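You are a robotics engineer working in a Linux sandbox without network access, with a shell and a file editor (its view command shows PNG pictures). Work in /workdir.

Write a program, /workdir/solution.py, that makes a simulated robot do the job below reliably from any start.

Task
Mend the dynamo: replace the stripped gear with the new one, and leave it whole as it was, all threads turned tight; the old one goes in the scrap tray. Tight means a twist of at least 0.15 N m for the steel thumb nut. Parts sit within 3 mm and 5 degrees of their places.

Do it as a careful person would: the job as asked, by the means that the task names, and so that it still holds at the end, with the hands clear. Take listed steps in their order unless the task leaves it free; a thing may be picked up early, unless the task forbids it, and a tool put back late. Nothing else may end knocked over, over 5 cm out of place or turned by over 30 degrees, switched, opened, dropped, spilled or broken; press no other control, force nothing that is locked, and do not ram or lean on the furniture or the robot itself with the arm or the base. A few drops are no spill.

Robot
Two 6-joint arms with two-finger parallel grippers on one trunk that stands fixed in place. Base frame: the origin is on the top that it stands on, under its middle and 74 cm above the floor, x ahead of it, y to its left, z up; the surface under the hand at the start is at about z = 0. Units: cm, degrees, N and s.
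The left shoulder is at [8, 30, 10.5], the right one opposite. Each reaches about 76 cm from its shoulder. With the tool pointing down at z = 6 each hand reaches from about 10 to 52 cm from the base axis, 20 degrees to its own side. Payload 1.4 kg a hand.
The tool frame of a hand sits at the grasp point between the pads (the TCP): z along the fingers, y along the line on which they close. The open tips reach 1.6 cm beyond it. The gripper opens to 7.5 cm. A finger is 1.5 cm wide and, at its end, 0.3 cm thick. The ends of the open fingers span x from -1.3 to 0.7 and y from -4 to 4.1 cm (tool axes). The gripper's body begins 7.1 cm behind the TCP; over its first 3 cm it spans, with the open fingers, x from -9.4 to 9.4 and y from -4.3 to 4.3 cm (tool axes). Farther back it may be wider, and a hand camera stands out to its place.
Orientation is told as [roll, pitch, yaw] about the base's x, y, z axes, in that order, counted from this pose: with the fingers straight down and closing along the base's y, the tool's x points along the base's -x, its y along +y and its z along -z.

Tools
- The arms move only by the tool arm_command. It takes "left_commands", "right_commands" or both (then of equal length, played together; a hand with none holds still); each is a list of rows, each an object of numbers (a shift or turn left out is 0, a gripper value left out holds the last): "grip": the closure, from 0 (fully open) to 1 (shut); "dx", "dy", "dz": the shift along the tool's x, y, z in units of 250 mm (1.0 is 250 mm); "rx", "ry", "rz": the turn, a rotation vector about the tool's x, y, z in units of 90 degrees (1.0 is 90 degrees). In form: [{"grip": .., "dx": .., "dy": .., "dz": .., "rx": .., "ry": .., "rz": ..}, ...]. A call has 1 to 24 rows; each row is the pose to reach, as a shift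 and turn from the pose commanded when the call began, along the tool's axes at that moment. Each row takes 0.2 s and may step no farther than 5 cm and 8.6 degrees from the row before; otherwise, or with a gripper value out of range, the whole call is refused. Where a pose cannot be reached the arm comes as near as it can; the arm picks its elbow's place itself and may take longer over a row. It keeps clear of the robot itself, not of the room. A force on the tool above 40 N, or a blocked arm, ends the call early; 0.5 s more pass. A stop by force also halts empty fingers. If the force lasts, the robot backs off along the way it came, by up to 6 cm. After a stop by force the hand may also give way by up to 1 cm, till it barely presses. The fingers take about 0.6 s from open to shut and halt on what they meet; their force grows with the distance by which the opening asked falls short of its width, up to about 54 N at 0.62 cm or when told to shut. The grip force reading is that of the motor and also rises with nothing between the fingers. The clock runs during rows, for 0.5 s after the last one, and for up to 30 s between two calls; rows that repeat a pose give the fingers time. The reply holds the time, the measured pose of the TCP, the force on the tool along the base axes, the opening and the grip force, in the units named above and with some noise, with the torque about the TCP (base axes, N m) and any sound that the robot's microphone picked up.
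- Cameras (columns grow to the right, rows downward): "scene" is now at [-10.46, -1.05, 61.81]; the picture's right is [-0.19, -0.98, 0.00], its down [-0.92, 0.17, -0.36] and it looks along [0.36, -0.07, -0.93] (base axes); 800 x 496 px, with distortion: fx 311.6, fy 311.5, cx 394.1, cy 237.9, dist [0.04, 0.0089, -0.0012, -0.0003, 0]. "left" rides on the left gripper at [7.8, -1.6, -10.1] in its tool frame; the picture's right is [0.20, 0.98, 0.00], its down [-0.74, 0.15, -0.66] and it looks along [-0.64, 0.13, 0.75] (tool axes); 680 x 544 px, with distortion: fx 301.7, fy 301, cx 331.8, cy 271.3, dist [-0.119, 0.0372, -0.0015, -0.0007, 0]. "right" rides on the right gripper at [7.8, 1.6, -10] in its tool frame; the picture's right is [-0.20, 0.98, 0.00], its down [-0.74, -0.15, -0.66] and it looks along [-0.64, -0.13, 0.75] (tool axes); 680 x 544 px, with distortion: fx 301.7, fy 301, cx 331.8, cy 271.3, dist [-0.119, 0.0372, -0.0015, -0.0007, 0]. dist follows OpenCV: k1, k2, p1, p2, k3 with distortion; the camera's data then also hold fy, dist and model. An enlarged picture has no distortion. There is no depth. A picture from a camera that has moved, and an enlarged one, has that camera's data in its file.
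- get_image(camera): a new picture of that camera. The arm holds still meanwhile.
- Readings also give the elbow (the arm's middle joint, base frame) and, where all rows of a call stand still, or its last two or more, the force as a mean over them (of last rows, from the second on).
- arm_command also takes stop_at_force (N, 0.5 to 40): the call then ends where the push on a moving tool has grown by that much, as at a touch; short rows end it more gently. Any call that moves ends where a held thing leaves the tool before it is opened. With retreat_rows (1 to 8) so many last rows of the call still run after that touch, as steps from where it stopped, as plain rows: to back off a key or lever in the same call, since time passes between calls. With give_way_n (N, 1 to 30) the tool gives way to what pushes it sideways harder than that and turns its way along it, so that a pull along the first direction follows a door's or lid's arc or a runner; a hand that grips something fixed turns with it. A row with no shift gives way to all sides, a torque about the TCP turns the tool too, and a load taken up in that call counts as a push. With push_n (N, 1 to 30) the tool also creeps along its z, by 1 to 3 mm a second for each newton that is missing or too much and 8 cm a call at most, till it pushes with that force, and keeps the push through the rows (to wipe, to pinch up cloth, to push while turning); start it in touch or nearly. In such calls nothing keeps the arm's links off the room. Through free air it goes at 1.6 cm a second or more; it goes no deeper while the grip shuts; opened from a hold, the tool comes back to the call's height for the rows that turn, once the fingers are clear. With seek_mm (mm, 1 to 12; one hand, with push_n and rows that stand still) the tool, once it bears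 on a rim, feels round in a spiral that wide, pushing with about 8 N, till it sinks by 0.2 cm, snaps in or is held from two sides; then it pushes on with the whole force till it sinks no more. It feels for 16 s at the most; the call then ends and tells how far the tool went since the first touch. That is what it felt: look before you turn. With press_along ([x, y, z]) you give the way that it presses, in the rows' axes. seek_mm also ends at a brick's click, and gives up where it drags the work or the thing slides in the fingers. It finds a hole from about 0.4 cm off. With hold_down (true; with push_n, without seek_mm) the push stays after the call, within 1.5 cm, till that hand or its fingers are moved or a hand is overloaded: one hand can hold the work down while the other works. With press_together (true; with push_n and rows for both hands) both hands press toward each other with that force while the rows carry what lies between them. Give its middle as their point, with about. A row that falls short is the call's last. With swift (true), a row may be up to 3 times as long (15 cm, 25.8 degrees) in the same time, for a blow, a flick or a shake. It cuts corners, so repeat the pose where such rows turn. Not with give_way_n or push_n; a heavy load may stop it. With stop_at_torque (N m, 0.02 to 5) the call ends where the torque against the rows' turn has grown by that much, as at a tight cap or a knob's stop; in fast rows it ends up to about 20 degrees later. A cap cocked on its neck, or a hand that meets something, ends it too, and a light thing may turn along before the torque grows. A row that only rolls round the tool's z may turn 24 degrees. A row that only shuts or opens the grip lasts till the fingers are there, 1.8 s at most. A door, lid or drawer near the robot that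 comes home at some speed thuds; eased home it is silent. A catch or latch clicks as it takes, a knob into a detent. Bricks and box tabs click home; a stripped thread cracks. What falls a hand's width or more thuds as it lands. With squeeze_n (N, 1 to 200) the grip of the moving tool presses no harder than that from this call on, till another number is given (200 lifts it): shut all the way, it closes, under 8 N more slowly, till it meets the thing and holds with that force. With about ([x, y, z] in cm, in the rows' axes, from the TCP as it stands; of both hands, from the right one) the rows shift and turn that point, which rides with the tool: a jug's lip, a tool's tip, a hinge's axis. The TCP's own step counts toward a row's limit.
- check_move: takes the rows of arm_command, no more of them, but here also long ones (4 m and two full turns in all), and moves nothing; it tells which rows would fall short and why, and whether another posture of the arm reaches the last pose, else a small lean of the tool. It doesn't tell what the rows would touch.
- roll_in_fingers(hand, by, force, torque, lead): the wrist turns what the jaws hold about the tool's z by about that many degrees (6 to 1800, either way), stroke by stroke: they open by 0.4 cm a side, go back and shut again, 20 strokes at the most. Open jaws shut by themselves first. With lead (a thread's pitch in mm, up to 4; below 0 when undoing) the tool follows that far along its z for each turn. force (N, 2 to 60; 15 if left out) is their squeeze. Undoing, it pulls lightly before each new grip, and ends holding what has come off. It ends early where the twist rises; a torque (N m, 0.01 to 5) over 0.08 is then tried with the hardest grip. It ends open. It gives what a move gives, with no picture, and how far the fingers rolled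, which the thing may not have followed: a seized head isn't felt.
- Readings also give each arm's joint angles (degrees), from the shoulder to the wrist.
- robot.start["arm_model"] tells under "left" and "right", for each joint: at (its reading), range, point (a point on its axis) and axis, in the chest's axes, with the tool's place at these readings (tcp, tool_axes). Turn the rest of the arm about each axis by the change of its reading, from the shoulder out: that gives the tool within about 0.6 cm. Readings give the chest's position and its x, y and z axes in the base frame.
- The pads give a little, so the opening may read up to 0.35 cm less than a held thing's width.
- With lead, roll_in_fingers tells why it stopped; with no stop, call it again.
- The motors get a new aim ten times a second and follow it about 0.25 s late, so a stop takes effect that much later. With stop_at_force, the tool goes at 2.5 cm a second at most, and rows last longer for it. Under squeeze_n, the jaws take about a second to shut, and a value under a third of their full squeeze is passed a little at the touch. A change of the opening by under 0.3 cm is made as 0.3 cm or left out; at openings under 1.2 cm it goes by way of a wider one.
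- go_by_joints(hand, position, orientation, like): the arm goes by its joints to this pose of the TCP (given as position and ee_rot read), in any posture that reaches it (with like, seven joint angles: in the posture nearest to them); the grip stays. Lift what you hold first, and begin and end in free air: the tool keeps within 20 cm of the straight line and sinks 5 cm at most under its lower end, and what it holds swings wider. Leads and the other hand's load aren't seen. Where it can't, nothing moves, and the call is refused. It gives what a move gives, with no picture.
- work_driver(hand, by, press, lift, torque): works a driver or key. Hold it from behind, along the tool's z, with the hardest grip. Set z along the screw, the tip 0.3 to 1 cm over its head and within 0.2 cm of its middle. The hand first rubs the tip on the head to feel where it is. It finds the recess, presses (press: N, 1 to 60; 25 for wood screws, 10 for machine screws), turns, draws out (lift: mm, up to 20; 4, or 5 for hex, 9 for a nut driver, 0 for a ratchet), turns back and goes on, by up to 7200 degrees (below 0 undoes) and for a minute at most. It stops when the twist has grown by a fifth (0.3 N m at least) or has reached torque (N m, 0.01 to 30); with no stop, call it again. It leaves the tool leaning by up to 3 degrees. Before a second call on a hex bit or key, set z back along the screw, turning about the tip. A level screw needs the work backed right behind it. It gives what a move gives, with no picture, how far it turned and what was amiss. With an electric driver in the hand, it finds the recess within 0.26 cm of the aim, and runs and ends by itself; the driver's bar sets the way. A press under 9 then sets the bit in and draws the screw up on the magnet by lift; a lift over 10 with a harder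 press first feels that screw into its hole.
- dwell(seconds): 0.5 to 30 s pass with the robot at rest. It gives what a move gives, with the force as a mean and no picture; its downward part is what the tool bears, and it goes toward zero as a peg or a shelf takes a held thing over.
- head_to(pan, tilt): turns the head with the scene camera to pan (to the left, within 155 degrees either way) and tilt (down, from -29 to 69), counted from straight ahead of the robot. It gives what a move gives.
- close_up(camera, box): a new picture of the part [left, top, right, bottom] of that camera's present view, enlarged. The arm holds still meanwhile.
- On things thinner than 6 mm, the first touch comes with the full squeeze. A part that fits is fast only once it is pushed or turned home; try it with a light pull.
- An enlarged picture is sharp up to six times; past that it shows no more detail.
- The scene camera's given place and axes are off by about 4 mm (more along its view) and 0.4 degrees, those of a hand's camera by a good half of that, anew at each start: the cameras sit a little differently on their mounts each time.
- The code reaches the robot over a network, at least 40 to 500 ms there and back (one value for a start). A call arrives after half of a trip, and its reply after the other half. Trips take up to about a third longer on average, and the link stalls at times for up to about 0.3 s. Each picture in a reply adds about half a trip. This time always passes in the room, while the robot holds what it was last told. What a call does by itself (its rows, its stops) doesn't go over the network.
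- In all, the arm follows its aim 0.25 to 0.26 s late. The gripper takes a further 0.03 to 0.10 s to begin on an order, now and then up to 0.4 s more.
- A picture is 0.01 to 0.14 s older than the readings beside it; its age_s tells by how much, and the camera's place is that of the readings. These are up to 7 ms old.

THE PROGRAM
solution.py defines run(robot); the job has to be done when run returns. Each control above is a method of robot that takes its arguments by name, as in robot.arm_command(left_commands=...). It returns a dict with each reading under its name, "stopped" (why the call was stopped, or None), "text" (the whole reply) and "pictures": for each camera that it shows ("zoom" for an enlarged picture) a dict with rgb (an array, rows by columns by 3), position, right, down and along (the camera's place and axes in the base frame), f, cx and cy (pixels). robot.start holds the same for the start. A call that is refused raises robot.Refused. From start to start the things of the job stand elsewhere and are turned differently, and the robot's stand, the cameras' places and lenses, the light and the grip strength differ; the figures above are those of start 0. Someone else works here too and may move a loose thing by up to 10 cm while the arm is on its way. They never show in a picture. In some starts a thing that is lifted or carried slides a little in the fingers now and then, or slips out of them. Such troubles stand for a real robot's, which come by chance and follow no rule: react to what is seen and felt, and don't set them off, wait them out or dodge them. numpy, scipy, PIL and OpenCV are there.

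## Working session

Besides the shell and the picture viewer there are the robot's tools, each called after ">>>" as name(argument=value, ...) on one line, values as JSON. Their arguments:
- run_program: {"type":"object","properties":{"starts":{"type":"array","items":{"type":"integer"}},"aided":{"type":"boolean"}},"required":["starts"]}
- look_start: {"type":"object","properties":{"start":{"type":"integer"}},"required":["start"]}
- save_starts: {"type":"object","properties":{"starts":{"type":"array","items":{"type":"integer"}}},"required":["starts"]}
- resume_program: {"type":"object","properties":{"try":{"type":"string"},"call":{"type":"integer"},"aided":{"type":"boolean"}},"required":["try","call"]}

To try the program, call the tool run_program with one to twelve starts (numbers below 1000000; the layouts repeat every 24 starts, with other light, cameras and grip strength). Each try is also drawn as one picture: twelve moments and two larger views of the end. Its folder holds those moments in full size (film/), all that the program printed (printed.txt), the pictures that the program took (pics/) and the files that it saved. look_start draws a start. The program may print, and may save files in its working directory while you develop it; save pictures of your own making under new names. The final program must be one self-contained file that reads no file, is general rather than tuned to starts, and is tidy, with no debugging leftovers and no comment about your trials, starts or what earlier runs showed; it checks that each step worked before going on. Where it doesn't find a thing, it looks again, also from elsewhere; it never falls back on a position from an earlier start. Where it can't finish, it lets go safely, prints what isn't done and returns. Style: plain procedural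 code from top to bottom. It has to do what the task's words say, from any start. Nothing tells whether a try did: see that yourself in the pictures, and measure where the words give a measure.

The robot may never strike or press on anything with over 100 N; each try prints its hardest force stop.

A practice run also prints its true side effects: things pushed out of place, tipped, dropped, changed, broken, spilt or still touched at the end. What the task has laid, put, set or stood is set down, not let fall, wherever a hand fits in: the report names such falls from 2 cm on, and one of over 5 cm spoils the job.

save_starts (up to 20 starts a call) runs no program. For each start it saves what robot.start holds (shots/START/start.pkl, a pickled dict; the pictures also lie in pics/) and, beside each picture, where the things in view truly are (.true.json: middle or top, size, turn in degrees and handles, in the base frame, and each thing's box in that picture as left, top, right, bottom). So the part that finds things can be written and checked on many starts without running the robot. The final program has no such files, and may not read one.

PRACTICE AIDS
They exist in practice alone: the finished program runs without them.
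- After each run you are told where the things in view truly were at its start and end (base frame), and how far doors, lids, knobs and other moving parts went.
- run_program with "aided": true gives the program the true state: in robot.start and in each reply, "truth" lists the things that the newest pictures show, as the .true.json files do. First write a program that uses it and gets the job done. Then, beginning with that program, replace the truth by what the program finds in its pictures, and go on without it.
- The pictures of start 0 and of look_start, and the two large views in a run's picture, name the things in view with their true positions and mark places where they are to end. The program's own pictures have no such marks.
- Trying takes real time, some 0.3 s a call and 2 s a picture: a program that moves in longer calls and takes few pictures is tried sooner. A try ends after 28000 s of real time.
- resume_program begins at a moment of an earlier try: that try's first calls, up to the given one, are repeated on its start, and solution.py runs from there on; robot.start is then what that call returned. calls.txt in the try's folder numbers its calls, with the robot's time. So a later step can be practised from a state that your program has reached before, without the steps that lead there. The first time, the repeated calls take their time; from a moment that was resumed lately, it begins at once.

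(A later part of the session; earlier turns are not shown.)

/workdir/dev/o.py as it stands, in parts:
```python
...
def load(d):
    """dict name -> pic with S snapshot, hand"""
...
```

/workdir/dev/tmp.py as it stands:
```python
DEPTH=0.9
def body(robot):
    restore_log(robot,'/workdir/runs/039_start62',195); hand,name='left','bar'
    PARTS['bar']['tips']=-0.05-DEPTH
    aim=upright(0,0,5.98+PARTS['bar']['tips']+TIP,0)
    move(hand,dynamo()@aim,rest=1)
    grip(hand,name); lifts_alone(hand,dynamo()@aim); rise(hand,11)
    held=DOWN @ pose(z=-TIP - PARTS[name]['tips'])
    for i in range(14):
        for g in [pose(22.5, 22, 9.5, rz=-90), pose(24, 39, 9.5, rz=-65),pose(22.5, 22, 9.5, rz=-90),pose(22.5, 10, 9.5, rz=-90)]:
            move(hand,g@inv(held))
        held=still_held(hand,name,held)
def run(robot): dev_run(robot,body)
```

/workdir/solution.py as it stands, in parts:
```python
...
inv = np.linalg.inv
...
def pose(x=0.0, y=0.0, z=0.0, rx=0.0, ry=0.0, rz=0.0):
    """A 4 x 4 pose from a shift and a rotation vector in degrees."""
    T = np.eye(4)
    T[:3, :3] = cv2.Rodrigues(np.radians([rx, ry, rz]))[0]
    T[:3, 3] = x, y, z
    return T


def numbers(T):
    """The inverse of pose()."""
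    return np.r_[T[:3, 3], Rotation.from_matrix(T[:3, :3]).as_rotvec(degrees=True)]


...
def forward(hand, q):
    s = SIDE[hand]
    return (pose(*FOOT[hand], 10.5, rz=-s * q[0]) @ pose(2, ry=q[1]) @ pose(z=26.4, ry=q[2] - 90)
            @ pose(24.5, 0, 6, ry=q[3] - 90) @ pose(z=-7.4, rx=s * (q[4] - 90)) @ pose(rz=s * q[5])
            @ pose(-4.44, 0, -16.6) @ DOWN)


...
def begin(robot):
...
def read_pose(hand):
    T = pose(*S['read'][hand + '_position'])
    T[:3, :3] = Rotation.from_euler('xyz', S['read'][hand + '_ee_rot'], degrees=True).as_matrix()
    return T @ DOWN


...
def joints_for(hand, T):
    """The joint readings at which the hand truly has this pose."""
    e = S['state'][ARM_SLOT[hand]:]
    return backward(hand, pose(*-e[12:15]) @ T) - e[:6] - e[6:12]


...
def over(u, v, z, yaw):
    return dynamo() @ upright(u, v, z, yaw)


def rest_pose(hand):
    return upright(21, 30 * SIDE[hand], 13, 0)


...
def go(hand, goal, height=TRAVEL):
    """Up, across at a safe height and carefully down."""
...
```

>>> run_program(starts=[1008,1009,1010,1011,1014,1015,1016,1019,1020,1021,1024,1026])

```text
start 1008: the program ran to its end; ended at 1006 s after 526 calls; force stops 0; side effects: none; picture: runs/051_start1008/film.png
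truly, at the start (base frame, cm): dynamo case middle [19.1, 4.2, 3.6], turned -77.0 degrees; large gear middle [18.4, 7.7, 5.7], turned -77.0 degrees; new gear middle [21.0, 31.0, 1.3], turned 90.0 degrees; cover bar middle [19.1, 4.2, 6.2], turned -77.0 degrees; steel thumb nut middle [16.9, 14.0, 7.2], turned -77.0 degrees; steel thumb nut middle [21.3, -5.5, 7.2], turned -77.0 degrees; hand knob middle [18.4, 7.7, 7.8], turned -77.0 degrees; stripped gear middle [19.6, 2.8, 4.9], turned -68.0 degrees; scrap tray inside top [21.4, -21.1, 0.4], turned -90.0 degrees; spares tray middle [21.0, 31.0, 0.6], turned -90.0 degrees; scrap tray middle [21.4, -21.1, 1.2], turned -90.0 degrees; dynamo leaflet middle [39.5, 0.1, 13.3], turned -91.0 degrees; tape measure middle [65.0, -43.0, 3.3], turned -70.0 degrees; offcut bin middle [62.0, -58.0, 6.3], turned -90.0 degrees; orange t-shirt middle [28.9, 64.7, 3.1], its own corners (two of the hem, then the upper outer ends) [[32.1, 65.8, 0.9], [29.5, 66.5, 0.1], [23.1, 73.3, 0.1], [31.6, 54.7, 0.2]], the middle of its top edge [24.5, 63.0, 0.2], 21% lying open; magnifying glass middle [63.0, 66.0, 0.9], turned -65.0 degrees
truly, at the end (base frame, cm): dynamo case middle [18.9, 4.3, 3.6], turned -78.0 degrees; large gear middle [18.1, 7.7, 5.7], turned -76.0 degrees; new gear middle [19.2, 2.8, 4.9], turned -37.0 degrees; cover bar middle [18.9, 4.3, 6.2], turned -78.0 degrees; steel thumb nut middle [16.8, 14.1, 7.2], turned -53.0 degrees; steel thumb nut middle [21.0, -5.5, 7.2], turned 110.0 degrees; hand knob middle [18.1, 7.7, 7.8], turned -78.0 degrees; stripped gear middle [20.9, -20.9, 1.3], turned 154.0 degrees; scrap tray inside top [21.4, -21.1, 0.4], turned -90.0 degrees; spares tray middle [21.0, 31.0, 0.6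], turned -90.0 degrees; scrap tray middle [21.4, -21.1, 1.2], turned -90.0 degrees; dynamo leaflet middle [39.5, 0.1, 13.3], turned -91.0 degrees; orange t-shirt middle [28.9, 64.6, 3.0], its own corners (two of the hem, then the upper outer ends) [[32.1, 65.8, 0.9], [29.5, 66.5, 0.1], [23.1, 73.3, 0.1], [31.6, 54.7, 0.2]], the middle of its top edge [24.5, 63.0, 0.2], 21% lying open
The dynamo is mended, and the stripped gear lies in the scrap tray.

start 1009: the program ran to its end; ended at 889 s after 562 calls; force stops 0; side effects: none; picture: runs/051_start1009/film.png
truly, at the start (base frame, cm): dynamo case middle [20.4, 4.7, 3.6], turned -101.0 degrees; large gear middle [21.1, 8.1, 5.7], turned -101.0 degrees; new gear middle [21.0, 31.0, 1.3], turned 90.0 degrees; cover bar middle [20.4, 4.7, 6.2], turned -101.0 degrees; steel thumb nut middle [22.2, 14.5, 7.2], turned -101.0 degrees; steel thumb nut middle [18.6, -5.2, 7.2], turned -101.0 degrees; hand knob middle [21.1, 8.1, 7.8], turned -101.0 degrees; stripped gear middle [20.3, 3.1, 4.9], turned -92.0 degrees; scrap tray inside top [21.9, -17.4, 0.4], turned -88.0 degrees; spares tray middle [21.0, 31.0, 0.6], turned -90.0 degrees; scrap tray middle [21.9, -17.4, 1.2], turned -88.0 degrees; orange t-shirt middle [28.9, 64.7, 3.1], its own corners (two of the hem, then the upper outer ends) [[32.1, 65.8, 0.9], [29.5, 66.5, 0.1], [23.1, 73.3, 0.1], [31.6, 54.7, 0.2]], the middle of its top edge [24.5, 63.0, 0.2], 21% lying open; dynamo leaflet middle [39.6, 11.8, 13.3], turned -89.0 degrees; tape measure middle [65.0, -43.0, 3.3], turned -70.0 degrees; magnifying glass middle [63.0, 66.0, 0.9], turned -65.0 degrees; offcut bin middle [62.0, -58.0, 6.3], turned -90.0 degrees
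truly, at the end (base frame, cm): dynamo case middle [20.8, 4.5, 3.6], turned -99.0 degrees; large gear middle [21.3, 8.0, 5.7], turned -99.0 degrees; new gear middle [20.5, 3.0, 4.9], turned -55.0 degrees; cover bar middle [20.7, 4.5, 6.2], turned -99.0 degrees; steel thumb nut middle [22.3, 14.4, 7.2], turned -111.0 degrees; steel thumb nut middle [19.2, -5.4, 7.2], turned 83.0 degrees; hand knob middle [21.3, 8.0, 7.8], turned -98.0 degrees; stripped gear middle [21.8, -18.0, 1.3], turned -152.0 degrees; scrap tray inside top [21.9, -17.4, 0.4], turned -88.0 degrees; spares tray middle [21.0, 31.0, 0.6], turned -90.0 degrees; scrap tray middle [21.9, -17.4, 1.2], turned -88.0 degrees; dynamo leaflet middle [39.6, 11.8, 13.3], turned -89.0 degrees; orange t-shirt middle [28.9, 64.6, 3.1], its own corners (two of the hem, then the upper outer ends) [[32.1, 65.8, 0.9], [29.5, 66.5, 0.1], [23.1, 73.3, 0.1], [31.6, 54.7, 0.2]], the middle of its top edge [24.5, 63.0, 0.2], 21% lying open
The dynamo is mended, and the stripped gear lies in the scrap tray.

start 1010: the program ran to its end; ended at 916 s after 542 calls; force stops 0; side effects: none; picture: runs/051_start1010/film.png
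truly, at the start (base frame, cm): dynamo case middle [17.8, 4.3, 3.6], turned -81.0 degrees; large gear middle [17.3, 7.8, 5.7], turned -81.0 degrees; new gear middle [21.0, 31.0, 1.3], turned 90.0 degrees; cover bar middle [17.8, 4.3, 6.2], turned -81.0 degrees; steel thumb nut middle [16.2, 14.2, 7.2], turned -81.0 degrees; steel thumb nut middle [19.4, -5.5, 7.2], turned -81.0 degrees; hand knob middle [17.3, 7.8, 7.8], turned -81.0 degrees; stripped gear middle [18.2, 2.8, 4.9], turned -72.0 degrees; scrap tray inside top [21.5, -19.1, 0.4], turned -87.0 degrees; spares tray middle [21.0, 31.0, 0.6], turned -90.0 degrees; scrap tray middle [21.5, -19.1, 1.2], turned -87.0 degrees; dynamo leaflet middle [40.0, 0.8, 13.3], turned -87.0 degrees; tape measure middle [65.0, -43.0, 3.3], turned -70.0 degrees; offcut bin middle [62.0, -58.0, 6.3], turned -90.0 degrees; orange t-shirt middle [28.9, 64.7, 3.1], its own corners (two of the hem, then the upper outer ends) [[32.1, 65.8, 0.9], [29.5, 66.5, 0.1], [23.1, 73.3, 0.1], [31.6, 54.7, 0.2]], the middle of its top edge [24.5, 63.0, 0.2], 21% lying open; magnifying glass middle [63.0, 66.0, 0.9], turned -65.0 degrees
truly, at the end (base frame, cm): dynamo case middle [17.6, 4.6, 3.6], turned -81.0 degrees; large gear middle [17.1, 8.1, 5.7], turned -81.0 degrees; new gear middle [17.9, 3.1, 4.9], turned -36.0 degrees; cover bar middle [17.6, 4.6, 6.2], turned -81.0 degrees; steel thumb nut middle [16.0, 14.5, 7.2], turned -61.0 degrees; steel thumb nut middle [19.2, -5.2, 7.2], turned 110.0 degrees; hand knob middle [17.1, 8.1, 7.8], turned -80.0 degrees; stripped gear middle [21.0, -20.0, 1.3], turned -156.0 degrees; scrap tray inside top [21.5, -19.1, 0.4], turned -87.0 degrees; spares tray middle [21.0, 31.0, 0.6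], turned -90.0 degrees; scrap tray middle [21.5, -19.1, 1.2], turned -87.0 degrees; dynamo leaflet middle [40.0, 0.8, 13.3], turned -87.0 degrees; orange t-shirt middle [28.9, 64.7, 3.0], its own corners (two of the hem, then the upper outer ends) [[32.1, 65.8, 0.9], [29.5, 66.5, 0.1], [23.1, 73.3, 0.1], [31.6, 54.7, 0.2]], the middle of its top edge [24.5, 63.0, 0.2], 21% lying open
The dynamo is mended, and the stripped gear lies in the scrap tray.

start 1011: the program ran to its end; ended at 872 s after 545 calls; force stops 0; side effects: none; picture: runs/051_start1011/film.png
truly, at the start (base frame, cm): dynamo case middle [17.7, 8.6, 3.6], turned -104.0 degrees; large gear middle [18.5, 12.0, 5.7], turned -104.0 degrees; new gear middle [21.0, 31.0, 1.3], turned 90.0 degrees; cover bar middle [17.7, 8.6, 6.2], turned -104.0 degrees; steel thumb nut middle [20.0, 18.4, 7.2], turned -104.0 degrees; steel thumb nut middle [15.3, -1.1, 7.2], turned -104.0 degrees; hand knob middle [18.5, 12.0, 7.8], turned -104.0 degrees; stripped gear middle [17.4, 7.1, 4.9], turned -95.0 degrees; scrap tray inside top [22.5, -14.9, 0.4], turned -89.0 degrees; spares tray middle [21.0, 31.0, 0.6], turned -90.0 degrees; scrap tray middle [22.5, -14.9, 1.2], turned -89.0 degrees; dynamo leaflet middle [40.3, 2.1, 13.3], turned -92.0 degrees; tape measure middle [65.0, -43.0, 3.3], turned -70.0 degrees; offcut bin middle [62.0, -58.0, 6.3], turned -90.0 degrees; orange t-shirt middle [28.9, 64.7, 3.1], its own corners (two of the hem, then the upper outer ends) [[32.1, 65.8, 0.9], [29.5, 66.5, 0.1], [23.1, 73.3, 0.1], [31.6, 54.7, 0.2]], the middle of its top edge [24.5, 63.0, 0.2], 21% lying open; magnifying glass middle [63.0, 66.0, 0.9], turned -65.0 degrees
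truly, at the end (base frame, cm): dynamo case middle [17.3, 9.0, 3.6], turned -103.0 degrees; large gear middle [18.1, 12.4, 5.7], turned -103.0 degrees; new gear middle [17.0, 7.5, 4.9], turned -58.0 degrees; cover bar middle [17.3, 8.9, 6.2], turned -103.0 degrees; steel thumb nut middle [19.6, 18.7, 7.2], turned -56.0 degrees; steel thumb nut middle [15.1, -0.8, 7.2], turned 67.0 degrees; hand knob middle [18.1, 12.4, 7.8], turned -103.0 degrees; stripped gear middle [22.1, -15.7, 1.3], turned -150.0 degrees; scrap tray inside top [22.5, -14.9, 0.4], turned -89.0 degrees; spares tray middle [21.0, 31.0, 0.6], turned -90.0 degrees; scrap tray middle [22.5, -14.9, 1.2], turned -89.0 degrees; dynamo leaflet middle [40.3, 2.1, 13.3], turned -92.0 degrees; orange t-shirt middle [28.9, 64.6, 3.0], its own corners (two of the hem, then the upper outer ends) [[32.1, 65.8, 0.9], [29.5, 66.5, 0.1], [23.1, 73.3, 0.1], [31.6, 54.7, 0.2]], the middle of its top edge [24.5, 63.0, 0.2], 21% lying open
The dynamo is mended, and the stripped gear lies in the scrap tray.

start 1014: the program ran to its end; ended at 485 s after 260 calls; force stops 0; side effects: none; picture: runs/051_start1014/film.png
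truly, at the start (base frame, cm): dynamo case middle [21.3, 10.0, 3.6], turned -83.0 degrees; large gear middle [20.9, 13.4, 5.7], turned -83.0 degrees; new gear middle [21.0, 31.0, 1.3], turned 90.0 degrees; cover bar middle [21.3, 10.0, 6.2], turned -83.0 degrees; steel thumb nut middle [20.1, 19.9, 7.2], turned -83.0 degrees; steel thumb nut middle [22.5, 0.0, 7.2], turned -83.0 degrees; hand knob middle [20.9, 13.4, 7.8], turned -83.0 degrees; stripped gear middle [21.6, 8.5, 4.9], turned -74.0 degrees; scrap tray inside top [20.8, -11.8, 0.4], turned 162.0 degrees; spares tray middle [21.0, 31.0, 0.6], turned -90.0 degrees; scrap tray middle [20.8, -11.8, 1.2], turned 162.0 degrees; dynamo leaflet middle [40.1, 0.8, 13.3], turned -90.0 degrees; tape measure middle [65.0, -43.0, 3.3], turned -70.0 degrees; offcut bin middle [62.0, -58.0, 6.3], turned -90.0 degrees; orange t-shirt middle [28.9, 64.7, 3.1], its own corners (two of the hem, then the upper outer ends) [[32.1, 65.8, 0.9], [29.5, 66.5, 0.1], [23.1, 73.3, 0.1], [31.6, 54.7, 0.2]], the middle of its top edge [24.5, 63.0, 0.2], 21% lying open; magnifying glass middle [63.0, 66.0, 0.9], turned -65.0 degrees
truly, at the end (base frame, cm): dynamo case middle [20.6, 10.3, 3.6], turned -80.0 degrees; large gear middle [20.0, 13.8, 5.7], turned -82.0 degrees; small gear middle [21.5, 5.8, 4.9], turned -86.0 degrees; new gear middle [21.0, 31.0, 1.3], turned 90.0 degrees; cover bar middle [26.6, 48.2, 1.7], turned -44.0 degrees; steel thumb nut middle [22.5, 19.7, 4.5], turned -79.0 degrees; steel thumb nut middle [25.9, 2.0, 4.5], turned -61.0 degrees; hand knob middle [21.2, 53.3, 1.3], turned -2.0 degrees; stripped gear middle [21.0, 8.9, 4.9], turned -65.0 degrees; scrap tray inside top [20.8, -11.8, 0.4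], turned 162.0 degrees; spares tray middle [21.0, 31.0, 0.6], turned -90.0 degrees; scrap tray middle [20.8, -11.8, 1.2], turned 162.0 degrees; dynamo leaflet middle [40.1, 0.8, 13.3], turned -90.0 degrees; orange t-shirt middle [28.9, 64.6, 3.0], its own corners (two of the hem, then the upper outer ends) [[32.1, 65.8, 0.9], [29.5, 66.5, 0.1], [23.1, 73.3, 0.1], [31.6, 54.7, 0.2]], the middle of its top edge [24.5, 63.0, 0.2], 21% lying open
the bar has slipped out of the left hand
Stopped, as row 16 steps farther than a row can; nothing moved. Not done: putting the stripped gear in the scrap tray; fitting the new gear; putting the cover bar back; screwing the left nut tight; screwing the right nut tight; pressing the knob on.

start 1015: the program ran to its end; ended at 1000 s after 537 calls; force stops 0; side effects: none; picture: runs/051_start1015/film.png
truly, at the start (base frame, cm): dynamo case middle [18.4, 7.0, 3.6], turned -83.0 degrees; large gear middle [18.0, 10.5, 5.7], turned -83.0 degrees; new gear middle [21.0, 31.0, 1.3], turned 90.0 degrees; cover bar middle [18.4, 7.0, 6.2], turned -83.0 degrees; steel thumb nut middle [17.2, 17.0, 7.2], turned -83.0 degrees; steel thumb nut middle [19.7, -2.9, 7.2], turned -83.0 degrees; hand knob middle [18.0, 10.5, 7.8], turned -83.0 degrees; stripped gear middle [18.8, 5.6, 4.9], turned -74.0 degrees; scrap tray inside top [21.2, -20.2, 0.4], turned -92.0 degrees; spares tray middle [21.0, 31.0, 0.6], turned -90.0 degrees; scrap tray middle [21.2, -20.2, 1.2], turned -92.0 degrees; orange t-shirt middle [28.9, 64.7, 3.1], its own corners (two of the hem, then the upper outer ends) [[32.1, 65.8, 0.9], [29.5, 66.5, 0.1], [23.1, 73.3, 0.1], [31.6, 54.7, 0.2]], the middle of its top edge [24.5, 63.0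, 0.2], 21% lying open; tape measure middle [65.0, -43.0, 3.3], turned -70.0 degrees; dynamo leaflet middle [39.9, 6.9, 13.3], turned -87.0 degrees; magnifying glass middle [63.0, 66.0, 0.9], turned -65.0 degrees; offcut bin middle [62.0, -58.0, 6.3], turned -90.0 degrees
truly, at the end (base frame, cm): dynamo case middle [18.1, 7.1, 3.6], turned -82.0 degrees; large gear middle [17.7, 10.6, 5.7], turned -82.0 degrees; new gear middle [18.3, 5.6, 4.9], turned -38.0 degrees; cover bar middle [18.1, 7.2, 6.2], turned -82.0 degrees; steel thumb nut middle [16.8, 17.1, 7.2], turned -35.0 degrees; steel thumb nut middle [19.5, -2.8, 7.2], turned 91.0 degrees; hand knob middle [17.7, 10.6, 7.8], turned -82.0 degrees; stripped gear middle [20.7, -20.9, 1.3], turned 154.0 degrees; scrap tray inside top [21.2, -20.2, 0.4], turned -92.0 degrees; spares tray middle [21.0, 31.0, 0.6], turned -90.0 degrees; scrap tray middle [21.2, -20.2, 1.2], turned -92.0 degrees; dynamo leaflet middle [39.9, 6.9, 13.3], turned -87.0 degrees; orange t-shirt middle [28.9, 64.6, 3.0], its own corners (two of the hem, then the upper outer ends) [[32.1, 65.8, 0.9], [29.5, 66.5, 0.1], [23.1, 73.3, 0.1], [31.6, 54.7, 0.2]], the middle of its top edge [24.5, 63.0, 0.2], 21% lying open
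The dynamo is mended, and the stripped gear lies in the scrap tray.

start 1016: the program ran to its end; ended at 962 s after 565 calls; force stops 0; side effects: none; picture: runs/051_start1016/film.png
truly, at the start (base frame, cm): dynamo case middle [16.3, 10.3, 3.6], turned -98.0 degrees; large gear middle [16.8, 13.8, 5.7], turned -98.0 degrees; new gear middle [21.0, 31.0, 1.3], turned 90.0 degrees; cover bar middle [16.3, 10.3, 6.2], turned -98.0 degrees; steel thumb nut middle [17.7, 20.2, 7.2], turned -98.0 degrees; steel thumb nut middle [14.9, 0.4, 7.2], turned -98.0 degrees; hand knob middle [16.8, 13.8, 7.8], turned -98.0 degrees; stripped gear middle [16.2, 8.8, 4.9], turned -89.0 degrees; scrap tray inside top [21.0, -17.5, 0.4], turned -90.0 degrees; spares tray middle [21.0, 31.0, 0.6], turned -90.0 degrees; scrap tray middle [21.0, -17.5, 1.2], turned -90.0 degrees; orange t-shirt middle [28.9, 64.7, 3.1], its own corners (two of the hem, then the upper outer ends) [[32.1, 65.8, 0.9], [29.5, 66.5, 0.1], [23.1, 73.3, 0.1], [31.6, 54.7, 0.2]], the middle of its top edge [24.5, 63.0, 0.2], 21% lying open; tape measure middle [65.0, -43.0, 3.3], turned -70.0 degrees; dynamo leaflet middle [39.7, 2.7, 13.3], turned -85.0 degrees; magnifying glass middle [63.0, 66.0, 0.9], turned -65.0 degrees; offcut bin middle [62.0, -58.0, 6.3], turned -90.0 degrees
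truly, at the end (base frame, cm): dynamo case middle [15.7, 10.6, 3.6], turned -97.0 degrees; large gear middle [16.1, 14.1, 5.7], turned -97.0 degrees; new gear middle [15.5, 9.1, 4.9], turned -51.0 degrees; cover bar middle [15.7, 10.7, 6.2], turned -97.0 degrees; steel thumb nut middle [16.9, 20.5, 7.2], turned -16.0 degrees; steel thumb nut middle [14.5, 0.7, 7.2], turned 72.0 degrees; hand knob middle [16.1, 14.1, 7.8], turned -97.0 degrees; stripped gear middle [20.8, -18.2, 1.3], turned -153.0 degrees; scrap tray inside top [21.0, -17.5, 0.4], turned -90.0 degrees; spares tray middle [21.0, 31.0, 0.6], turned -90.0 degrees; scrap tray middle [21.0, -17.5, 1.2], turned -90.0 degrees; dynamo leaflet middle [39.7, 2.7, 13.3], turned -85.0 degrees; orange t-shirt middle [28.9, 64.6, 3.0], its own corners (two of the hem, then the upper outer ends) [[32.1, 65.8, 0.9], [29.5, 66.5, 0.1], [23.1, 73.3, 0.1], [31.6, 54.7, 0.2]], the middle of its top edge [24.5, 63.0, 0.2], 21% lying open
The dynamo is mended, and the stripped gear lies in the scrap tray.

start 1019: the program ran to its end; ended at 1078 s after 554 calls; force stops 0; side effects: none; picture: runs/051_start1019/film.png
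truly, at the start (base frame, cm): dynamo case middle [15.2, 6.7, 3.6], turned -93.0 degrees; large gear middle [15.4, 10.2, 5.7], turned -93.0 degrees; new gear middle [21.0, 31.0, 1.3], turned 90.0 degrees; cover bar middle [15.2, 6.7, 6.2], turned -93.0 degrees; steel thumb nut middle [15.7, 16.7, 7.2], turned -93.0 degrees; steel thumb nut middle [14.8, -3.3, 7.2], turned -93.0 degrees; hand knob middle [15.4, 10.2, 7.8], turned -93.0 degrees; stripped gear middle [15.3, 5.2, 4.9], turned -84.0 degrees; scrap tray inside top [21.0, -17.5, 0.4], turned -90.0 degrees; spares tray middle [21.0, 31.0, 0.6], turned -90.0 degrees; dynamo leaflet middle [38.5, 7.7, 13.3], turned -92.0 degrees; scrap tray middle [21.0, -17.5, 1.2], turned -90.0 degrees; tape measure middle [65.0, -43.0, 3.3], turned -70.0 degrees; offcut bin middle [62.0, -58.0, 6.3], turned -90.0 degrees; orange t-shirt middle [28.9, 64.7, 3.1], its own corners (two of the hem, then the upper outer ends) [[32.1, 65.8, 0.9], [29.5, 66.5, 0.1], [23.1, 73.3, 0.1], [31.6, 54.7, 0.2]], the middle of its top edge [24.5, 63.0, 0.2], 21% lying open
truly, at the end (base frame, cm): dynamo case middle [14.9, 7.1, 3.6], turned -94.0 degrees; large gear middle [15.2, 10.6, 5.7], turned -94.0 degrees; new gear middle [14.8, 5.6, 4.9], turned -50.0 degrees; cover bar middle [14.9, 7.1, 6.2], turned -94.0 degrees; steel thumb nut middle [15.6, 17.1, 7.2], turned -40.0 degrees; steel thumb nut middle [14.2, -2.9, 7.2], turned 89.0 degrees; hand knob middle [15.2, 10.6, 7.8], turned -94.0 degrees; stripped gear middle [20.9, -18.2, 1.3], turned -151.0 degrees; scrap tray inside top [21.0, -17.5, 0.4], turned -90.0 degrees; spares tray middle [21.0, 31.0, 0.6], turned -90.0 degrees; scrap tray middle [21.0, -17.5, 1.2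], turned -90.0 degrees; dynamo leaflet middle [38.5, 7.7, 13.3], turned -92.0 degrees; orange t-shirt middle [28.9, 64.7, 3.1], its own corners (two of the hem, then the upper outer ends) [[32.1, 65.8, 0.9], [29.5, 66.5, 0.1], [23.1, 73.3, 0.1], [31.6, 54.7, 0.2]], the middle of its top edge [24.5, 63.0, 0.2], 21% lying open
The dynamo is mended, and the stripped gear lies in the scrap tray.

start 1020: the program ran to its end; ended at 937 s after 552 calls; force stops 0; side effects: none; picture: runs/051_start1020/film.png
truly, at the start (base frame, cm): dynamo case middle [19.4, 9.1, 3.6], turned -79.0 degrees; large gear middle [18.7, 12.5, 5.7], turned -79.0 degrees; new gear middle [21.0, 31.0, 1.3], turned 90.0 degrees; cover bar middle [19.4, 9.1, 6.2], turned -79.0 degrees; steel thumb nut middle [17.4, 18.9, 7.2], turned -79.0 degrees; steel thumb nut middle [21.4, -0.7, 7.2], turned -79.0 degrees; hand knob middle [18.7, 12.5, 7.8], turned -79.0 degrees; stripped gear middle [19.8, 7.6, 4.9], turned -70.0 degrees; scrap tray inside top [21.0, -20.3, 0.4], turned -79.0 degrees; spares tray middle [21.0, 31.0, 0.6], turned -90.0 degrees; scrap tray middle [21.0, -20.3, 1.2], turned -79.0 degrees; dynamo leaflet middle [39.9, 7.3, 13.3], turned -90.0 degrees; tape measure middle [65.0, -43.0, 3.3], turned -70.0 degrees; orange t-shirt middle [28.9, 64.7, 3.1], its own corners (two of the hem, then the upper outer ends) [[32.1, 65.8, 0.9], [29.5, 66.5, 0.1], [23.1, 73.3, 0.1], [31.6, 54.7, 0.2]], the middle of its top edge [24.5, 63.0, 0.2], 21% lying open; offcut bin middle [62.0, -58.0, 6.3], turned -90.0 degrees
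truly, at the end (base frame, cm): dynamo case middle [19.1, 9.2, 3.6], turned -77.0 degrees; large gear middle [18.3, 12.6, 5.7], turned -75.0 degrees; new gear middle [19.4, 7.7, 4.9], turned -36.0 degrees; cover bar middle [19.1, 9.2, 6.2], turned -77.0 degrees; steel thumb nut middle [16.9, 18.9, 7.2], turned -24.0 degrees; steel thumb nut middle [21.3, -0.6, 7.2], turned 81.0 degrees; hand knob middle [18.3, 12.6, 7.8], turned -77.0 degrees; stripped gear middle [20.5, -20.9, 1.3], turned 155.0 degrees; scrap tray inside top [21.0, -20.3, 0.4], turned -79.0 degrees; spares tray middle [21.0, 31.0, 0.6], turned -90.0 degrees; scrap tray middle [21.0, -20.3, 1.2], turned -79.0 degrees; dynamo leaflet middle [39.9, 7.3, 13.3], turned -90.0 degrees; orange t-shirt middle [28.9, 64.7, 3.1], its own corners (two of the hem, then the upper outer ends) [[32.1, 65.8, 0.9], [29.5, 66.5, 0.1], [23.1, 73.3, 0.1], [31.6, 54.7, 0.2]], the middle of its top edge [24.5, 63.0, 0.2], 21% lying open
The dynamo is mended, and the stripped gear lies in the scrap tray.

start 1021: the program ran to its end; ended at 845 s after 550 calls; force stops 0; side effects: none; picture: runs/051_start1021/film.png
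truly, at the start (base frame, cm): dynamo case middle [21.1, 6.0, 3.6], turned -82.0 degrees; large gear middle [20.7, 9.5, 5.7], turned -82.0 degrees; new gear middle [21.0, 31.0, 1.3], turned 90.0 degrees; cover bar middle [21.1, 6.0, 6.2], turned -82.0 degrees; steel thumb nut middle [19.7, 15.9, 7.2], turned -82.0 degrees; steel thumb nut middle [22.5, -3.9, 7.2], turned -82.0 degrees; hand knob middle [20.7, 9.5, 7.8], turned -82.0 degrees; stripped gear middle [21.5, 4.5, 4.9], turned -73.0 degrees; scrap tray inside top [21.6, -16.1, 0.4], turned -72.0 degrees; spares tray middle [21.0, 31.0, 0.6], turned -90.0 degrees; dynamo leaflet middle [40.0, 7.0, 13.3], turned -90.0 degrees; scrap tray middle [21.6, -16.1, 1.2], turned -72.0 degrees; tape measure middle [65.0, -43.0, 3.3], turned -70.0 degrees; orange t-shirt middle [28.9, 64.7, 3.1], its own corners (two of the hem, then the upper outer ends) [[32.1, 65.8, 0.9], [29.5, 66.5, 0.1], [23.1, 73.3, 0.1], [31.6, 54.7, 0.2]], the middle of its top edge [24.5, 63.0, 0.2], 21% lying open; offcut bin middle [62.0, -58.0, 6.3], turned -90.0 degrees
truly, at the end (base frame, cm): dynamo case middle [20.5, 6.4, 3.6], turned -80.0 degrees; large gear middle [19.9, 9.9, 5.7], turned -80.0 degrees; new gear middle [20.7, 4.9, 4.9], turned -35.0 degrees; cover bar middle [20.5, 6.4, 6.2], turned -80.0 degrees; steel thumb nut middle [18.8, 16.3, 7.2], turned -61.0 degrees; steel thumb nut middle [22.2, -3.4, 7.2], turned 92.0 degrees; hand knob middle [19.9, 9.9, 7.8], turned -80.0 degrees; stripped gear middle [21.2, -16.8, 1.3], turned -152.0 degrees; scrap tray inside top [21.6, -16.1, 0.4], turned -72.0 degrees; spares tray middle [21.0, 31.0, 0.6], turned -90.0 degrees; scrap tray middle [21.6, -16.1, 1.2], turned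 -72.0 degrees; dynamo leaflet middle [40.0, 7.0, 13.3], turned -90.0 degrees; orange t-shirt middle [28.9, 64.6, 3.0], its own corners (two of the hem, then the upper outer ends) [[32.1, 65.8, 0.9], [29.5, 66.5, 0.1], [23.1, 73.3, 0.1], [31.6, 54.7, 0.1]], the middle of its top edge [24.5, 62.9, 0.2], 21% lying open
The dynamo is mended, and the stripped gear lies in the scrap tray.

start 1024: the program ran to its end; ended at 1004 s after 554 calls; force stops 0; side effects: none; picture: runs/051_start1024/film.png
truly, at the start (base frame, cm): dynamo case middle [19.1, 6.8, 3.6], turned -76.0 degrees; large gear middle [18.2, 10.2, 5.7], turned -76.0 degrees; new gear middle [21.0, 31.0, 1.3], turned 90.0 degrees; cover bar middle [19.1, 6.8, 6.2], turned -76.0 degrees; steel thumb nut middle [16.6, 16.5, 7.2], turned -76.0 degrees; steel thumb nut middle [21.5, -2.9, 7.2], turned -76.0 degrees; hand knob middle [18.2, 10.2, 7.8], turned -76.0 degrees; stripped gear middle [19.6, 5.4, 4.9], turned -67.0 degrees; scrap tray inside top [22.3, -15.1, 0.4], turned -93.0 degrees; spares tray middle [21.0, 31.0, 0.6], turned -90.0 degrees; dynamo leaflet middle [40.2, 6.4, 13.3], turned -89.0 degrees; scrap tray middle [22.3, -15.1, 1.2], turned -93.0 degrees; tape measure middle [65.0, -43.0, 3.3], turned -70.0 degrees; orange t-shirt middle [28.9, 64.7, 3.1], its own corners (two of the hem, then the upper outer ends) [[32.1, 65.8, 0.9], [29.5, 66.5, 0.1], [23.1, 73.3, 0.1], [31.6, 54.7, 0.2]], the middle of its top edge [24.5, 63.0, 0.2], 21% lying open; offcut bin middle [62.0, -58.0, 6.3], turned -90.0 degrees
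truly, at the end (base frame, cm): dynamo case middle [19.2, 7.0, 3.6], turned -78.0 degrees; large gear middle [18.4, 10.4, 5.7], turned -78.0 degrees; new gear middle [19.5, 5.5, 4.9], turned -33.0 degrees; cover bar middle [19.1, 7.0, 6.2], turned -78.0 degrees; steel thumb nut middle [17.1, 16.7, 7.2], turned -20.0 degrees; steel thumb nut middle [21.2, -2.8, 7.2], turned 88.0 degrees; hand knob middle [18.4, 10.4, 7.8], turned -78.0 degrees; stripped gear middle [22.1, -16.0, 1.3], turned -148.0 degrees; scrap tray inside top [22.3, -15.1, 0.4], turned -93.0 degrees; spares tray middle [21.0, 31.0, 0.6], turned -90.0 degrees; scrap tray middle [22.3, -15.1, 1.2], turned -93.0 degrees; dynamo leaflet middle [40.2, 6.4, 13.3], turned -89.0 degrees; orange t-shirt middle [28.9, 64.7, 3.1], its own corners (two of the hem, then the upper outer ends) [[32.1, 65.8, 0.9], [29.5, 66.5, 0.1], [23.1, 73.3, 0.1], [31.6, 54.7, 0.2]], the middle of its top edge [24.5, 63.0, 0.2], 21% lying open
The dynamo is mended, and the stripped gear lies in the scrap tray.

start 1026: the program ran to its end; ended at 954 s after 563 calls; force stops 0; side effects: none; picture: runs/051_start1026/film.png
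truly, at the start (base frame, cm): dynamo case middle [20.0, 9.0, 3.6], turned -97.0 degrees; large gear middle [20.4, 12.5, 5.7], turned -97.0 degrees; new gear middle [21.0, 31.0, 1.3], turned 90.0 degrees; cover bar middle [20.0, 9.0, 6.2], turned -97.0 degrees; steel thumb nut middle [21.2, 18.9, 7.2], turned -97.0 degrees; steel thumb nut middle [18.8, -0.9, 7.2], turned -97.0 degrees; hand knob middle [20.4, 12.5, 7.8], turned -97.0 degrees; stripped gear middle [19.9, 7.5, 4.9], turned -88.0 degrees; scrap tray inside top [21.0, -17.5, 0.4], turned -90.0 degrees; spares tray middle [21.0, 31.0, 0.6], turned -90.0 degrees; scrap tray middle [21.0, -17.5, 1.2], turned -90.0 degrees; dynamo leaflet middle [38.5, -1.2, 13.3], turned -89.0 degrees; tape measure middle [65.0, -43.0, 3.3], turned -70.0 degrees; offcut bin middle [62.0, -58.0, 6.3], turned -90.0 degrees; orange t-shirt middle [28.9, 64.7, 3.1], its own corners (two of the hem, then the upper outer ends) [[32.1, 65.8, 0.9], [29.5, 66.5, 0.1], [23.1, 73.3, 0.1], [31.6, 54.7, 0.2]], the middle of its top edge [24.5, 63.0, 0.2], 21% lying open; magnifying glass middle [63.0, 66.0, 0.9], turned -65.0 degrees
truly, at the end (base frame, cm): dynamo case middle [19.3, 9.4, 3.6], turned -92.0 degrees; large gear middle [19.4, 12.9, 5.7], turned -92.0 degrees; new gear middle [19.3, 7.9, 4.9], turned -65.0 degrees; cover bar middle [19.4, 9.4, 6.2], turned -92.0 degrees; steel thumb nut middle [19.7, 19.4, 7.2], turned -80.0 degrees; steel thumb nut middle [19.0, -0.6, 7.2], turned 73.0 degrees; hand knob middle [19.4, 12.9, 7.8], turned -92.0 degrees; stripped gear middle [20.8, -18.4, 1.3], turned -152.0 degrees; scrap tray inside top [21.0, -17.5, 0.4], turned -90.0 degrees; spares tray middle [21.0, 31.0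, 0.6], turned -90.0 degrees; scrap tray middle [21.0, -17.5, 1.2], turned -90.0 degrees; dynamo leaflet middle [38.5, -1.2, 13.3], turned -89.0 degrees; orange t-shirt middle [28.9, 64.7, 3.1], its own corners (two of the hem, then the upper outer ends) [[32.1, 65.8, 0.9], [29.5, 66.5, 0.1], [23.1, 73.3, 0.1], [31.6, 54.7, 0.2]], the middle of its top edge [24.5, 63.0, 0.2], 21% lying open
The dynamo is mended, and the stripped gear lies in the scrap tray.
```

View /workdir/runs/051_start1014/film.png

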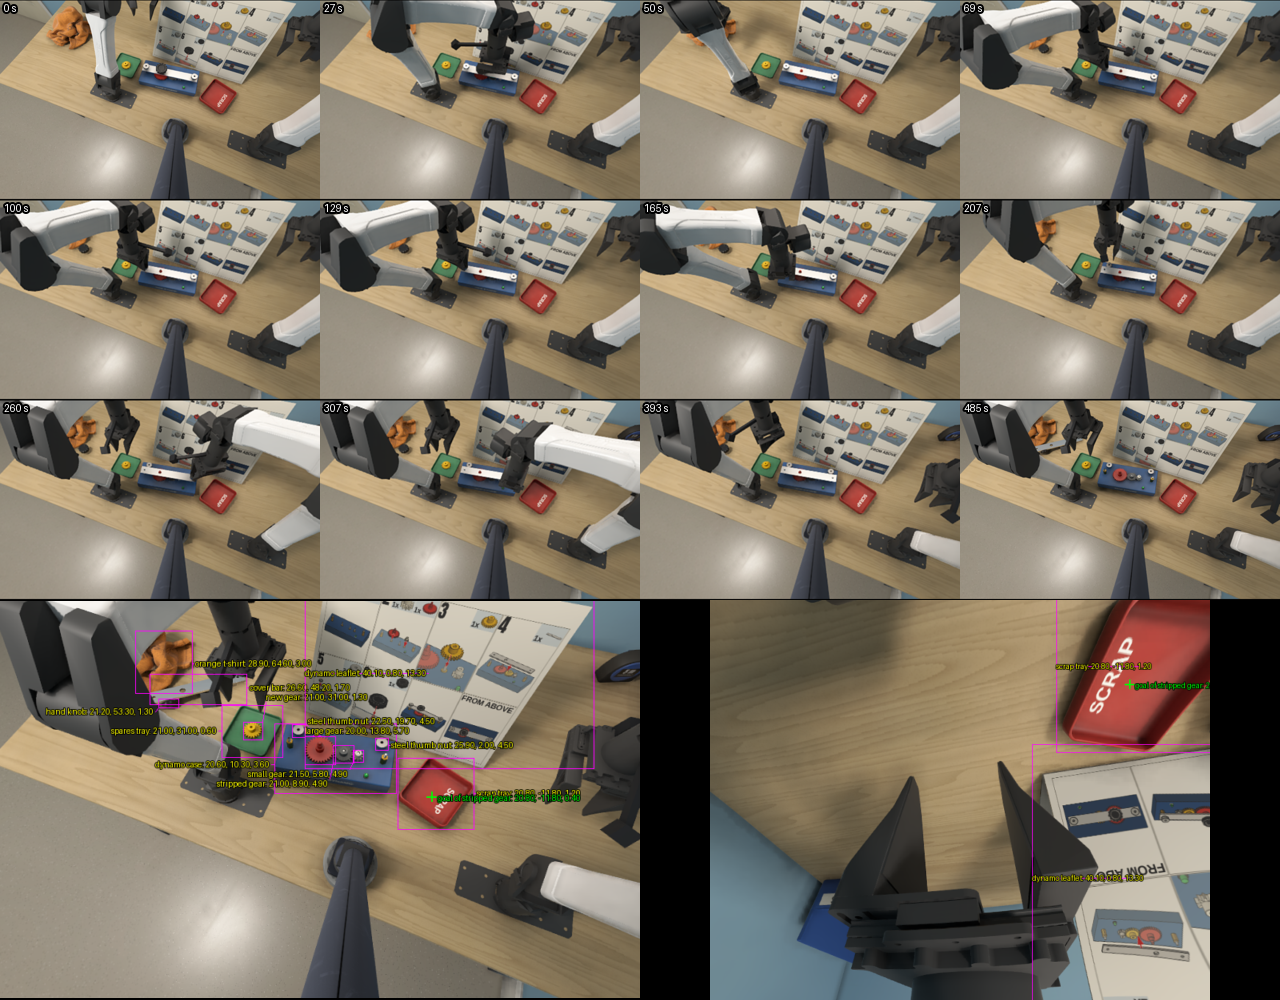

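```bash
cd /workdir/runs/051_start1014; tail -62 calls.txt | awk '{printf "%s:%s:%s  ", $1,$2,$4} END{print ""}'; ls pics | grep png | tail -22 | tr '\n' ' '; cat ../../dev/rs.sh; cat ../../dev/mk.sh
```

```text
198:393.0:arm_command  199:394.6:arm_command  200:396.5:arm_command  201:396.8:get_image  202:399.7:arm_command  203:399.9:get_image  204:401.3:arm_command  205:403.1:arm_command  206:405.4:arm_command  207:405.8:get_image  208:407.0:arm_command  209:408.4:arm_command  210:409.4:arm_command  211:410.4:arm_command  212:411.4:arm_command  213:411.6:get_image  214:412.1:get_image  215:414.0:arm_command  216:414.2:get_image  217:414.8:get_image  218:417.9:arm_command  219:418.2:get_image  220:418.6:get_image  221:419.9:arm_command  222:420.8:arm_command  223:422.8:arm_command  224:423.0:get_image  225:423.4:get_image  226:427.3:arm_command  227:427.5:get_image  228:428.0:get_image  229:431.8:arm_command  230:432.1:get_image  231:432.6:get_image  232:442.2:arm_command  233:442.4:check_move  234:447.8:arm_command  235:448.9:arm_command  236:449.2:get_image  237:451.9:arm_command  238:454.0:arm_command  239:456.0:arm_command  240:458.4:arm_command  241:458.7:get_image  242:459.1:get_image  243:459.7:close_up  244:460.8:arm_command  245:462.9:arm_command  246:465.0:arm_command  247:466.8:arm_command  248:468.1:arm_command  249:471.1:arm_command  250:472.8:arm_command  251:474.0:arm_command  252:475.5:arm_command  253:476.5:arm_command  254:478.8:arm_command  255:480.0:arm_command  256:481.4:arm_command  257:482.3:arm_command  258:483.5:arm_command  259:484.4:arm_command  
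222_right.png 230_left.png 232_left.png 239_left.png 241_left.png 245_left.png 251_left.png 252_left.png 255_left.png 256_left.png 258_left.png 259_left.png 263_left.png 264_left.png 266_left.png 267_left.png 269_left.png 270_left.png 276_left.png 281_left.png 282_left.png 283_zoom.png #!/bin/bash
# rs.sh RUN CALL HAND NAME STEP_FROM STEP_TO ACTION : resume right after an injected or real slip
cat > tmp.py <<EOF
def body(robot):
    restore_log(robot,'/workdir/runs/$1',$2); hand,name='$3','$4'
    here=true_pose(hand); S['held'][hand]=None; S['place'][hand,name]=pose(*here[:2,3],rz=wrap(heading(here)+70,180)-70)
    level=after_slip(hand,name,'slipped')
    held=get_hold(hand,name,level)
    $7
    steps_from(robot,$5,$6)
def run(robot): dev_run(robot,body)
EOF
./mk.sh tmp.py
#!/bin/bash
cd /workdir/dev; cat p[0-9]_*.py dev.py "$@" > ../solution.py; python3 -c "import ast;ast.parse(open('../solution.py').read())"
```

```bash
cd /workdir/dev; cp ../solution.py old/solution_050.py; cat > t60.py <<'E'
import sys,pickle,numpy as np,importlib.util
spec=importlib.util.spec_from_file_location('sol',sys.argv[1]); m=importlib.util.module_from_spec(spec); spec.loader.exec_module(m)
from scipy.spatial.transform import Rotation
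S=m.S; inv=np.linalg.inv
st=pickle.load(open('/workdir/shots/0/start.pkl','rb'))
class Ref(Exception): pass
class R:
    Refused=Ref; start=st
    def __init__(s): s.worst=[]; s.rows=0
    def arm_command(s,**kw):
        h='right' if 'right_commands' in kw else 'left'; rows=kw[h+'_commands']; k=3 if kw.get('swift') else 1
        Ts=[np.eye(4)]+[m.pose(*(np.array([r[a] for a in('dx','dy','dz','rx','ry','rz')])*[25,25,25,90,90,90])) for r in rows]
        d=np.array([[np.linalg.norm((b-a)[:3,3]),np.linalg.norm(m.numbers(inv(a)@b)[3:])] for a,b in zip(Ts,Ts[1:])])
        s.worst.append(d.max(0)/k); s.rows+=len(rows); assert len(rows)<=24
        if (d>np.array([5,8.6])*k).any(): s.d=d; s.Ts=Ts; raise Ref('row %d'%(1+np.argmax((d>np.array([5,8.6])*k).any(1))))
        T=m.read_pose(h)@Ts[-1]; r=dict(S['read']); put(r,h,T); r['stopped']=None; r['text']=''; return r
def put(r,h,T):
    r[h+'_position']=list(T[:3,3]); r[h+'_ee_rot']=list(Rotation.from_matrix((T@m.DOWN)[:3,:3]).as_euler('xyz',degrees=True))
rng=np.random.default_rng(0); bad=0; shown=0; W=[]
for i in range(400):
    rb=R(); m.begin(rb); S['state']=rng.multivariate_normal(np.zeros(33),S['cover'])*1.3; S['state'][-3:]=20.6,10.3,-80
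    r=dict(S['read']); put(r,'right',m.forward('right',m.joints_for('right',m.rest_pose('right')))); S['read']=r
    e=S['state'][15:21].copy()
    try: m.go('right',m.over(m.PIN,0,11,200),11)
    except Ref as x:
        bad+=1
        if shown<3: shown+=1; print(x,'errors',e.round(1),'goal q',m.joints_for('right',m.over(m.PIN,0,11,200)).round(1)); print(rb.d.round(1).T)
    W.append(np.max(rb.worst,0))
print('refused',bad,'of 400; worst steps pct',np.percentile(W,[50,90,99,100],axis=0).round(2).T)
E
python3 t60.py ../solution.py
```

```text
row 17 errors [-0.1 -2.1 -0.  -5.1 -2.8  3.4] goal q [ 70.9  61.9  13.8 111.7  92.8 -52.8]
[[ 2.1  2.1  2.1  2.2  2.2  2.2  2.2  2.3  2.3  2.3  2.3  2.3  3.   3.3
   3.6  4.3  7.2]
 [ 7.1  7.1  7.1  7.1  7.   7.   7.   7.   7.   7.   7.   7.   7.2  7.4
   7.7  8.4 13.8]]
row 17 errors [ 0.9  0.2 -0.3 -2.2 -1.9  8.5] goal q [ 72.6  51.1  36.5  94.7  91.8 -55.1]
[[2.2 2.2 2.2 2.3 2.3 2.3 2.3 2.3 2.3 2.4 2.4 2.4 2.4 2.4 2.4 3.  4.7]
 [7.1 7.1 7.1 7.1 7.1 7.1 7.1 7.1 7.1 7.1 7.1 7.1 7.1 7.1 7.1 7.2 9. ]]
row 17 errors [ 1.  -0.6  0.1 -5.5 -0.3  6.7] goal q [ 71.   48.8  40.1  96.7  90.  -54.9]
[[2.  2.  2.1 2.1 2.1 2.2 2.2 2.2 2.3 2.3 2.3 2.3 2.3 2.3 2.6 3.7 4.4]
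 [7.1 7.1 7.1 7.1 7.1 7.1 7.1 7.1 7.1 7.1 7.1 7.1 7.1 7.1 7.1 7.8 8.6]]
refused 42 of 400; worst steps pct [[ 2.64  4.35  6.39  7.38]
 [ 7.09  8.62 11.8  14.23]]
```

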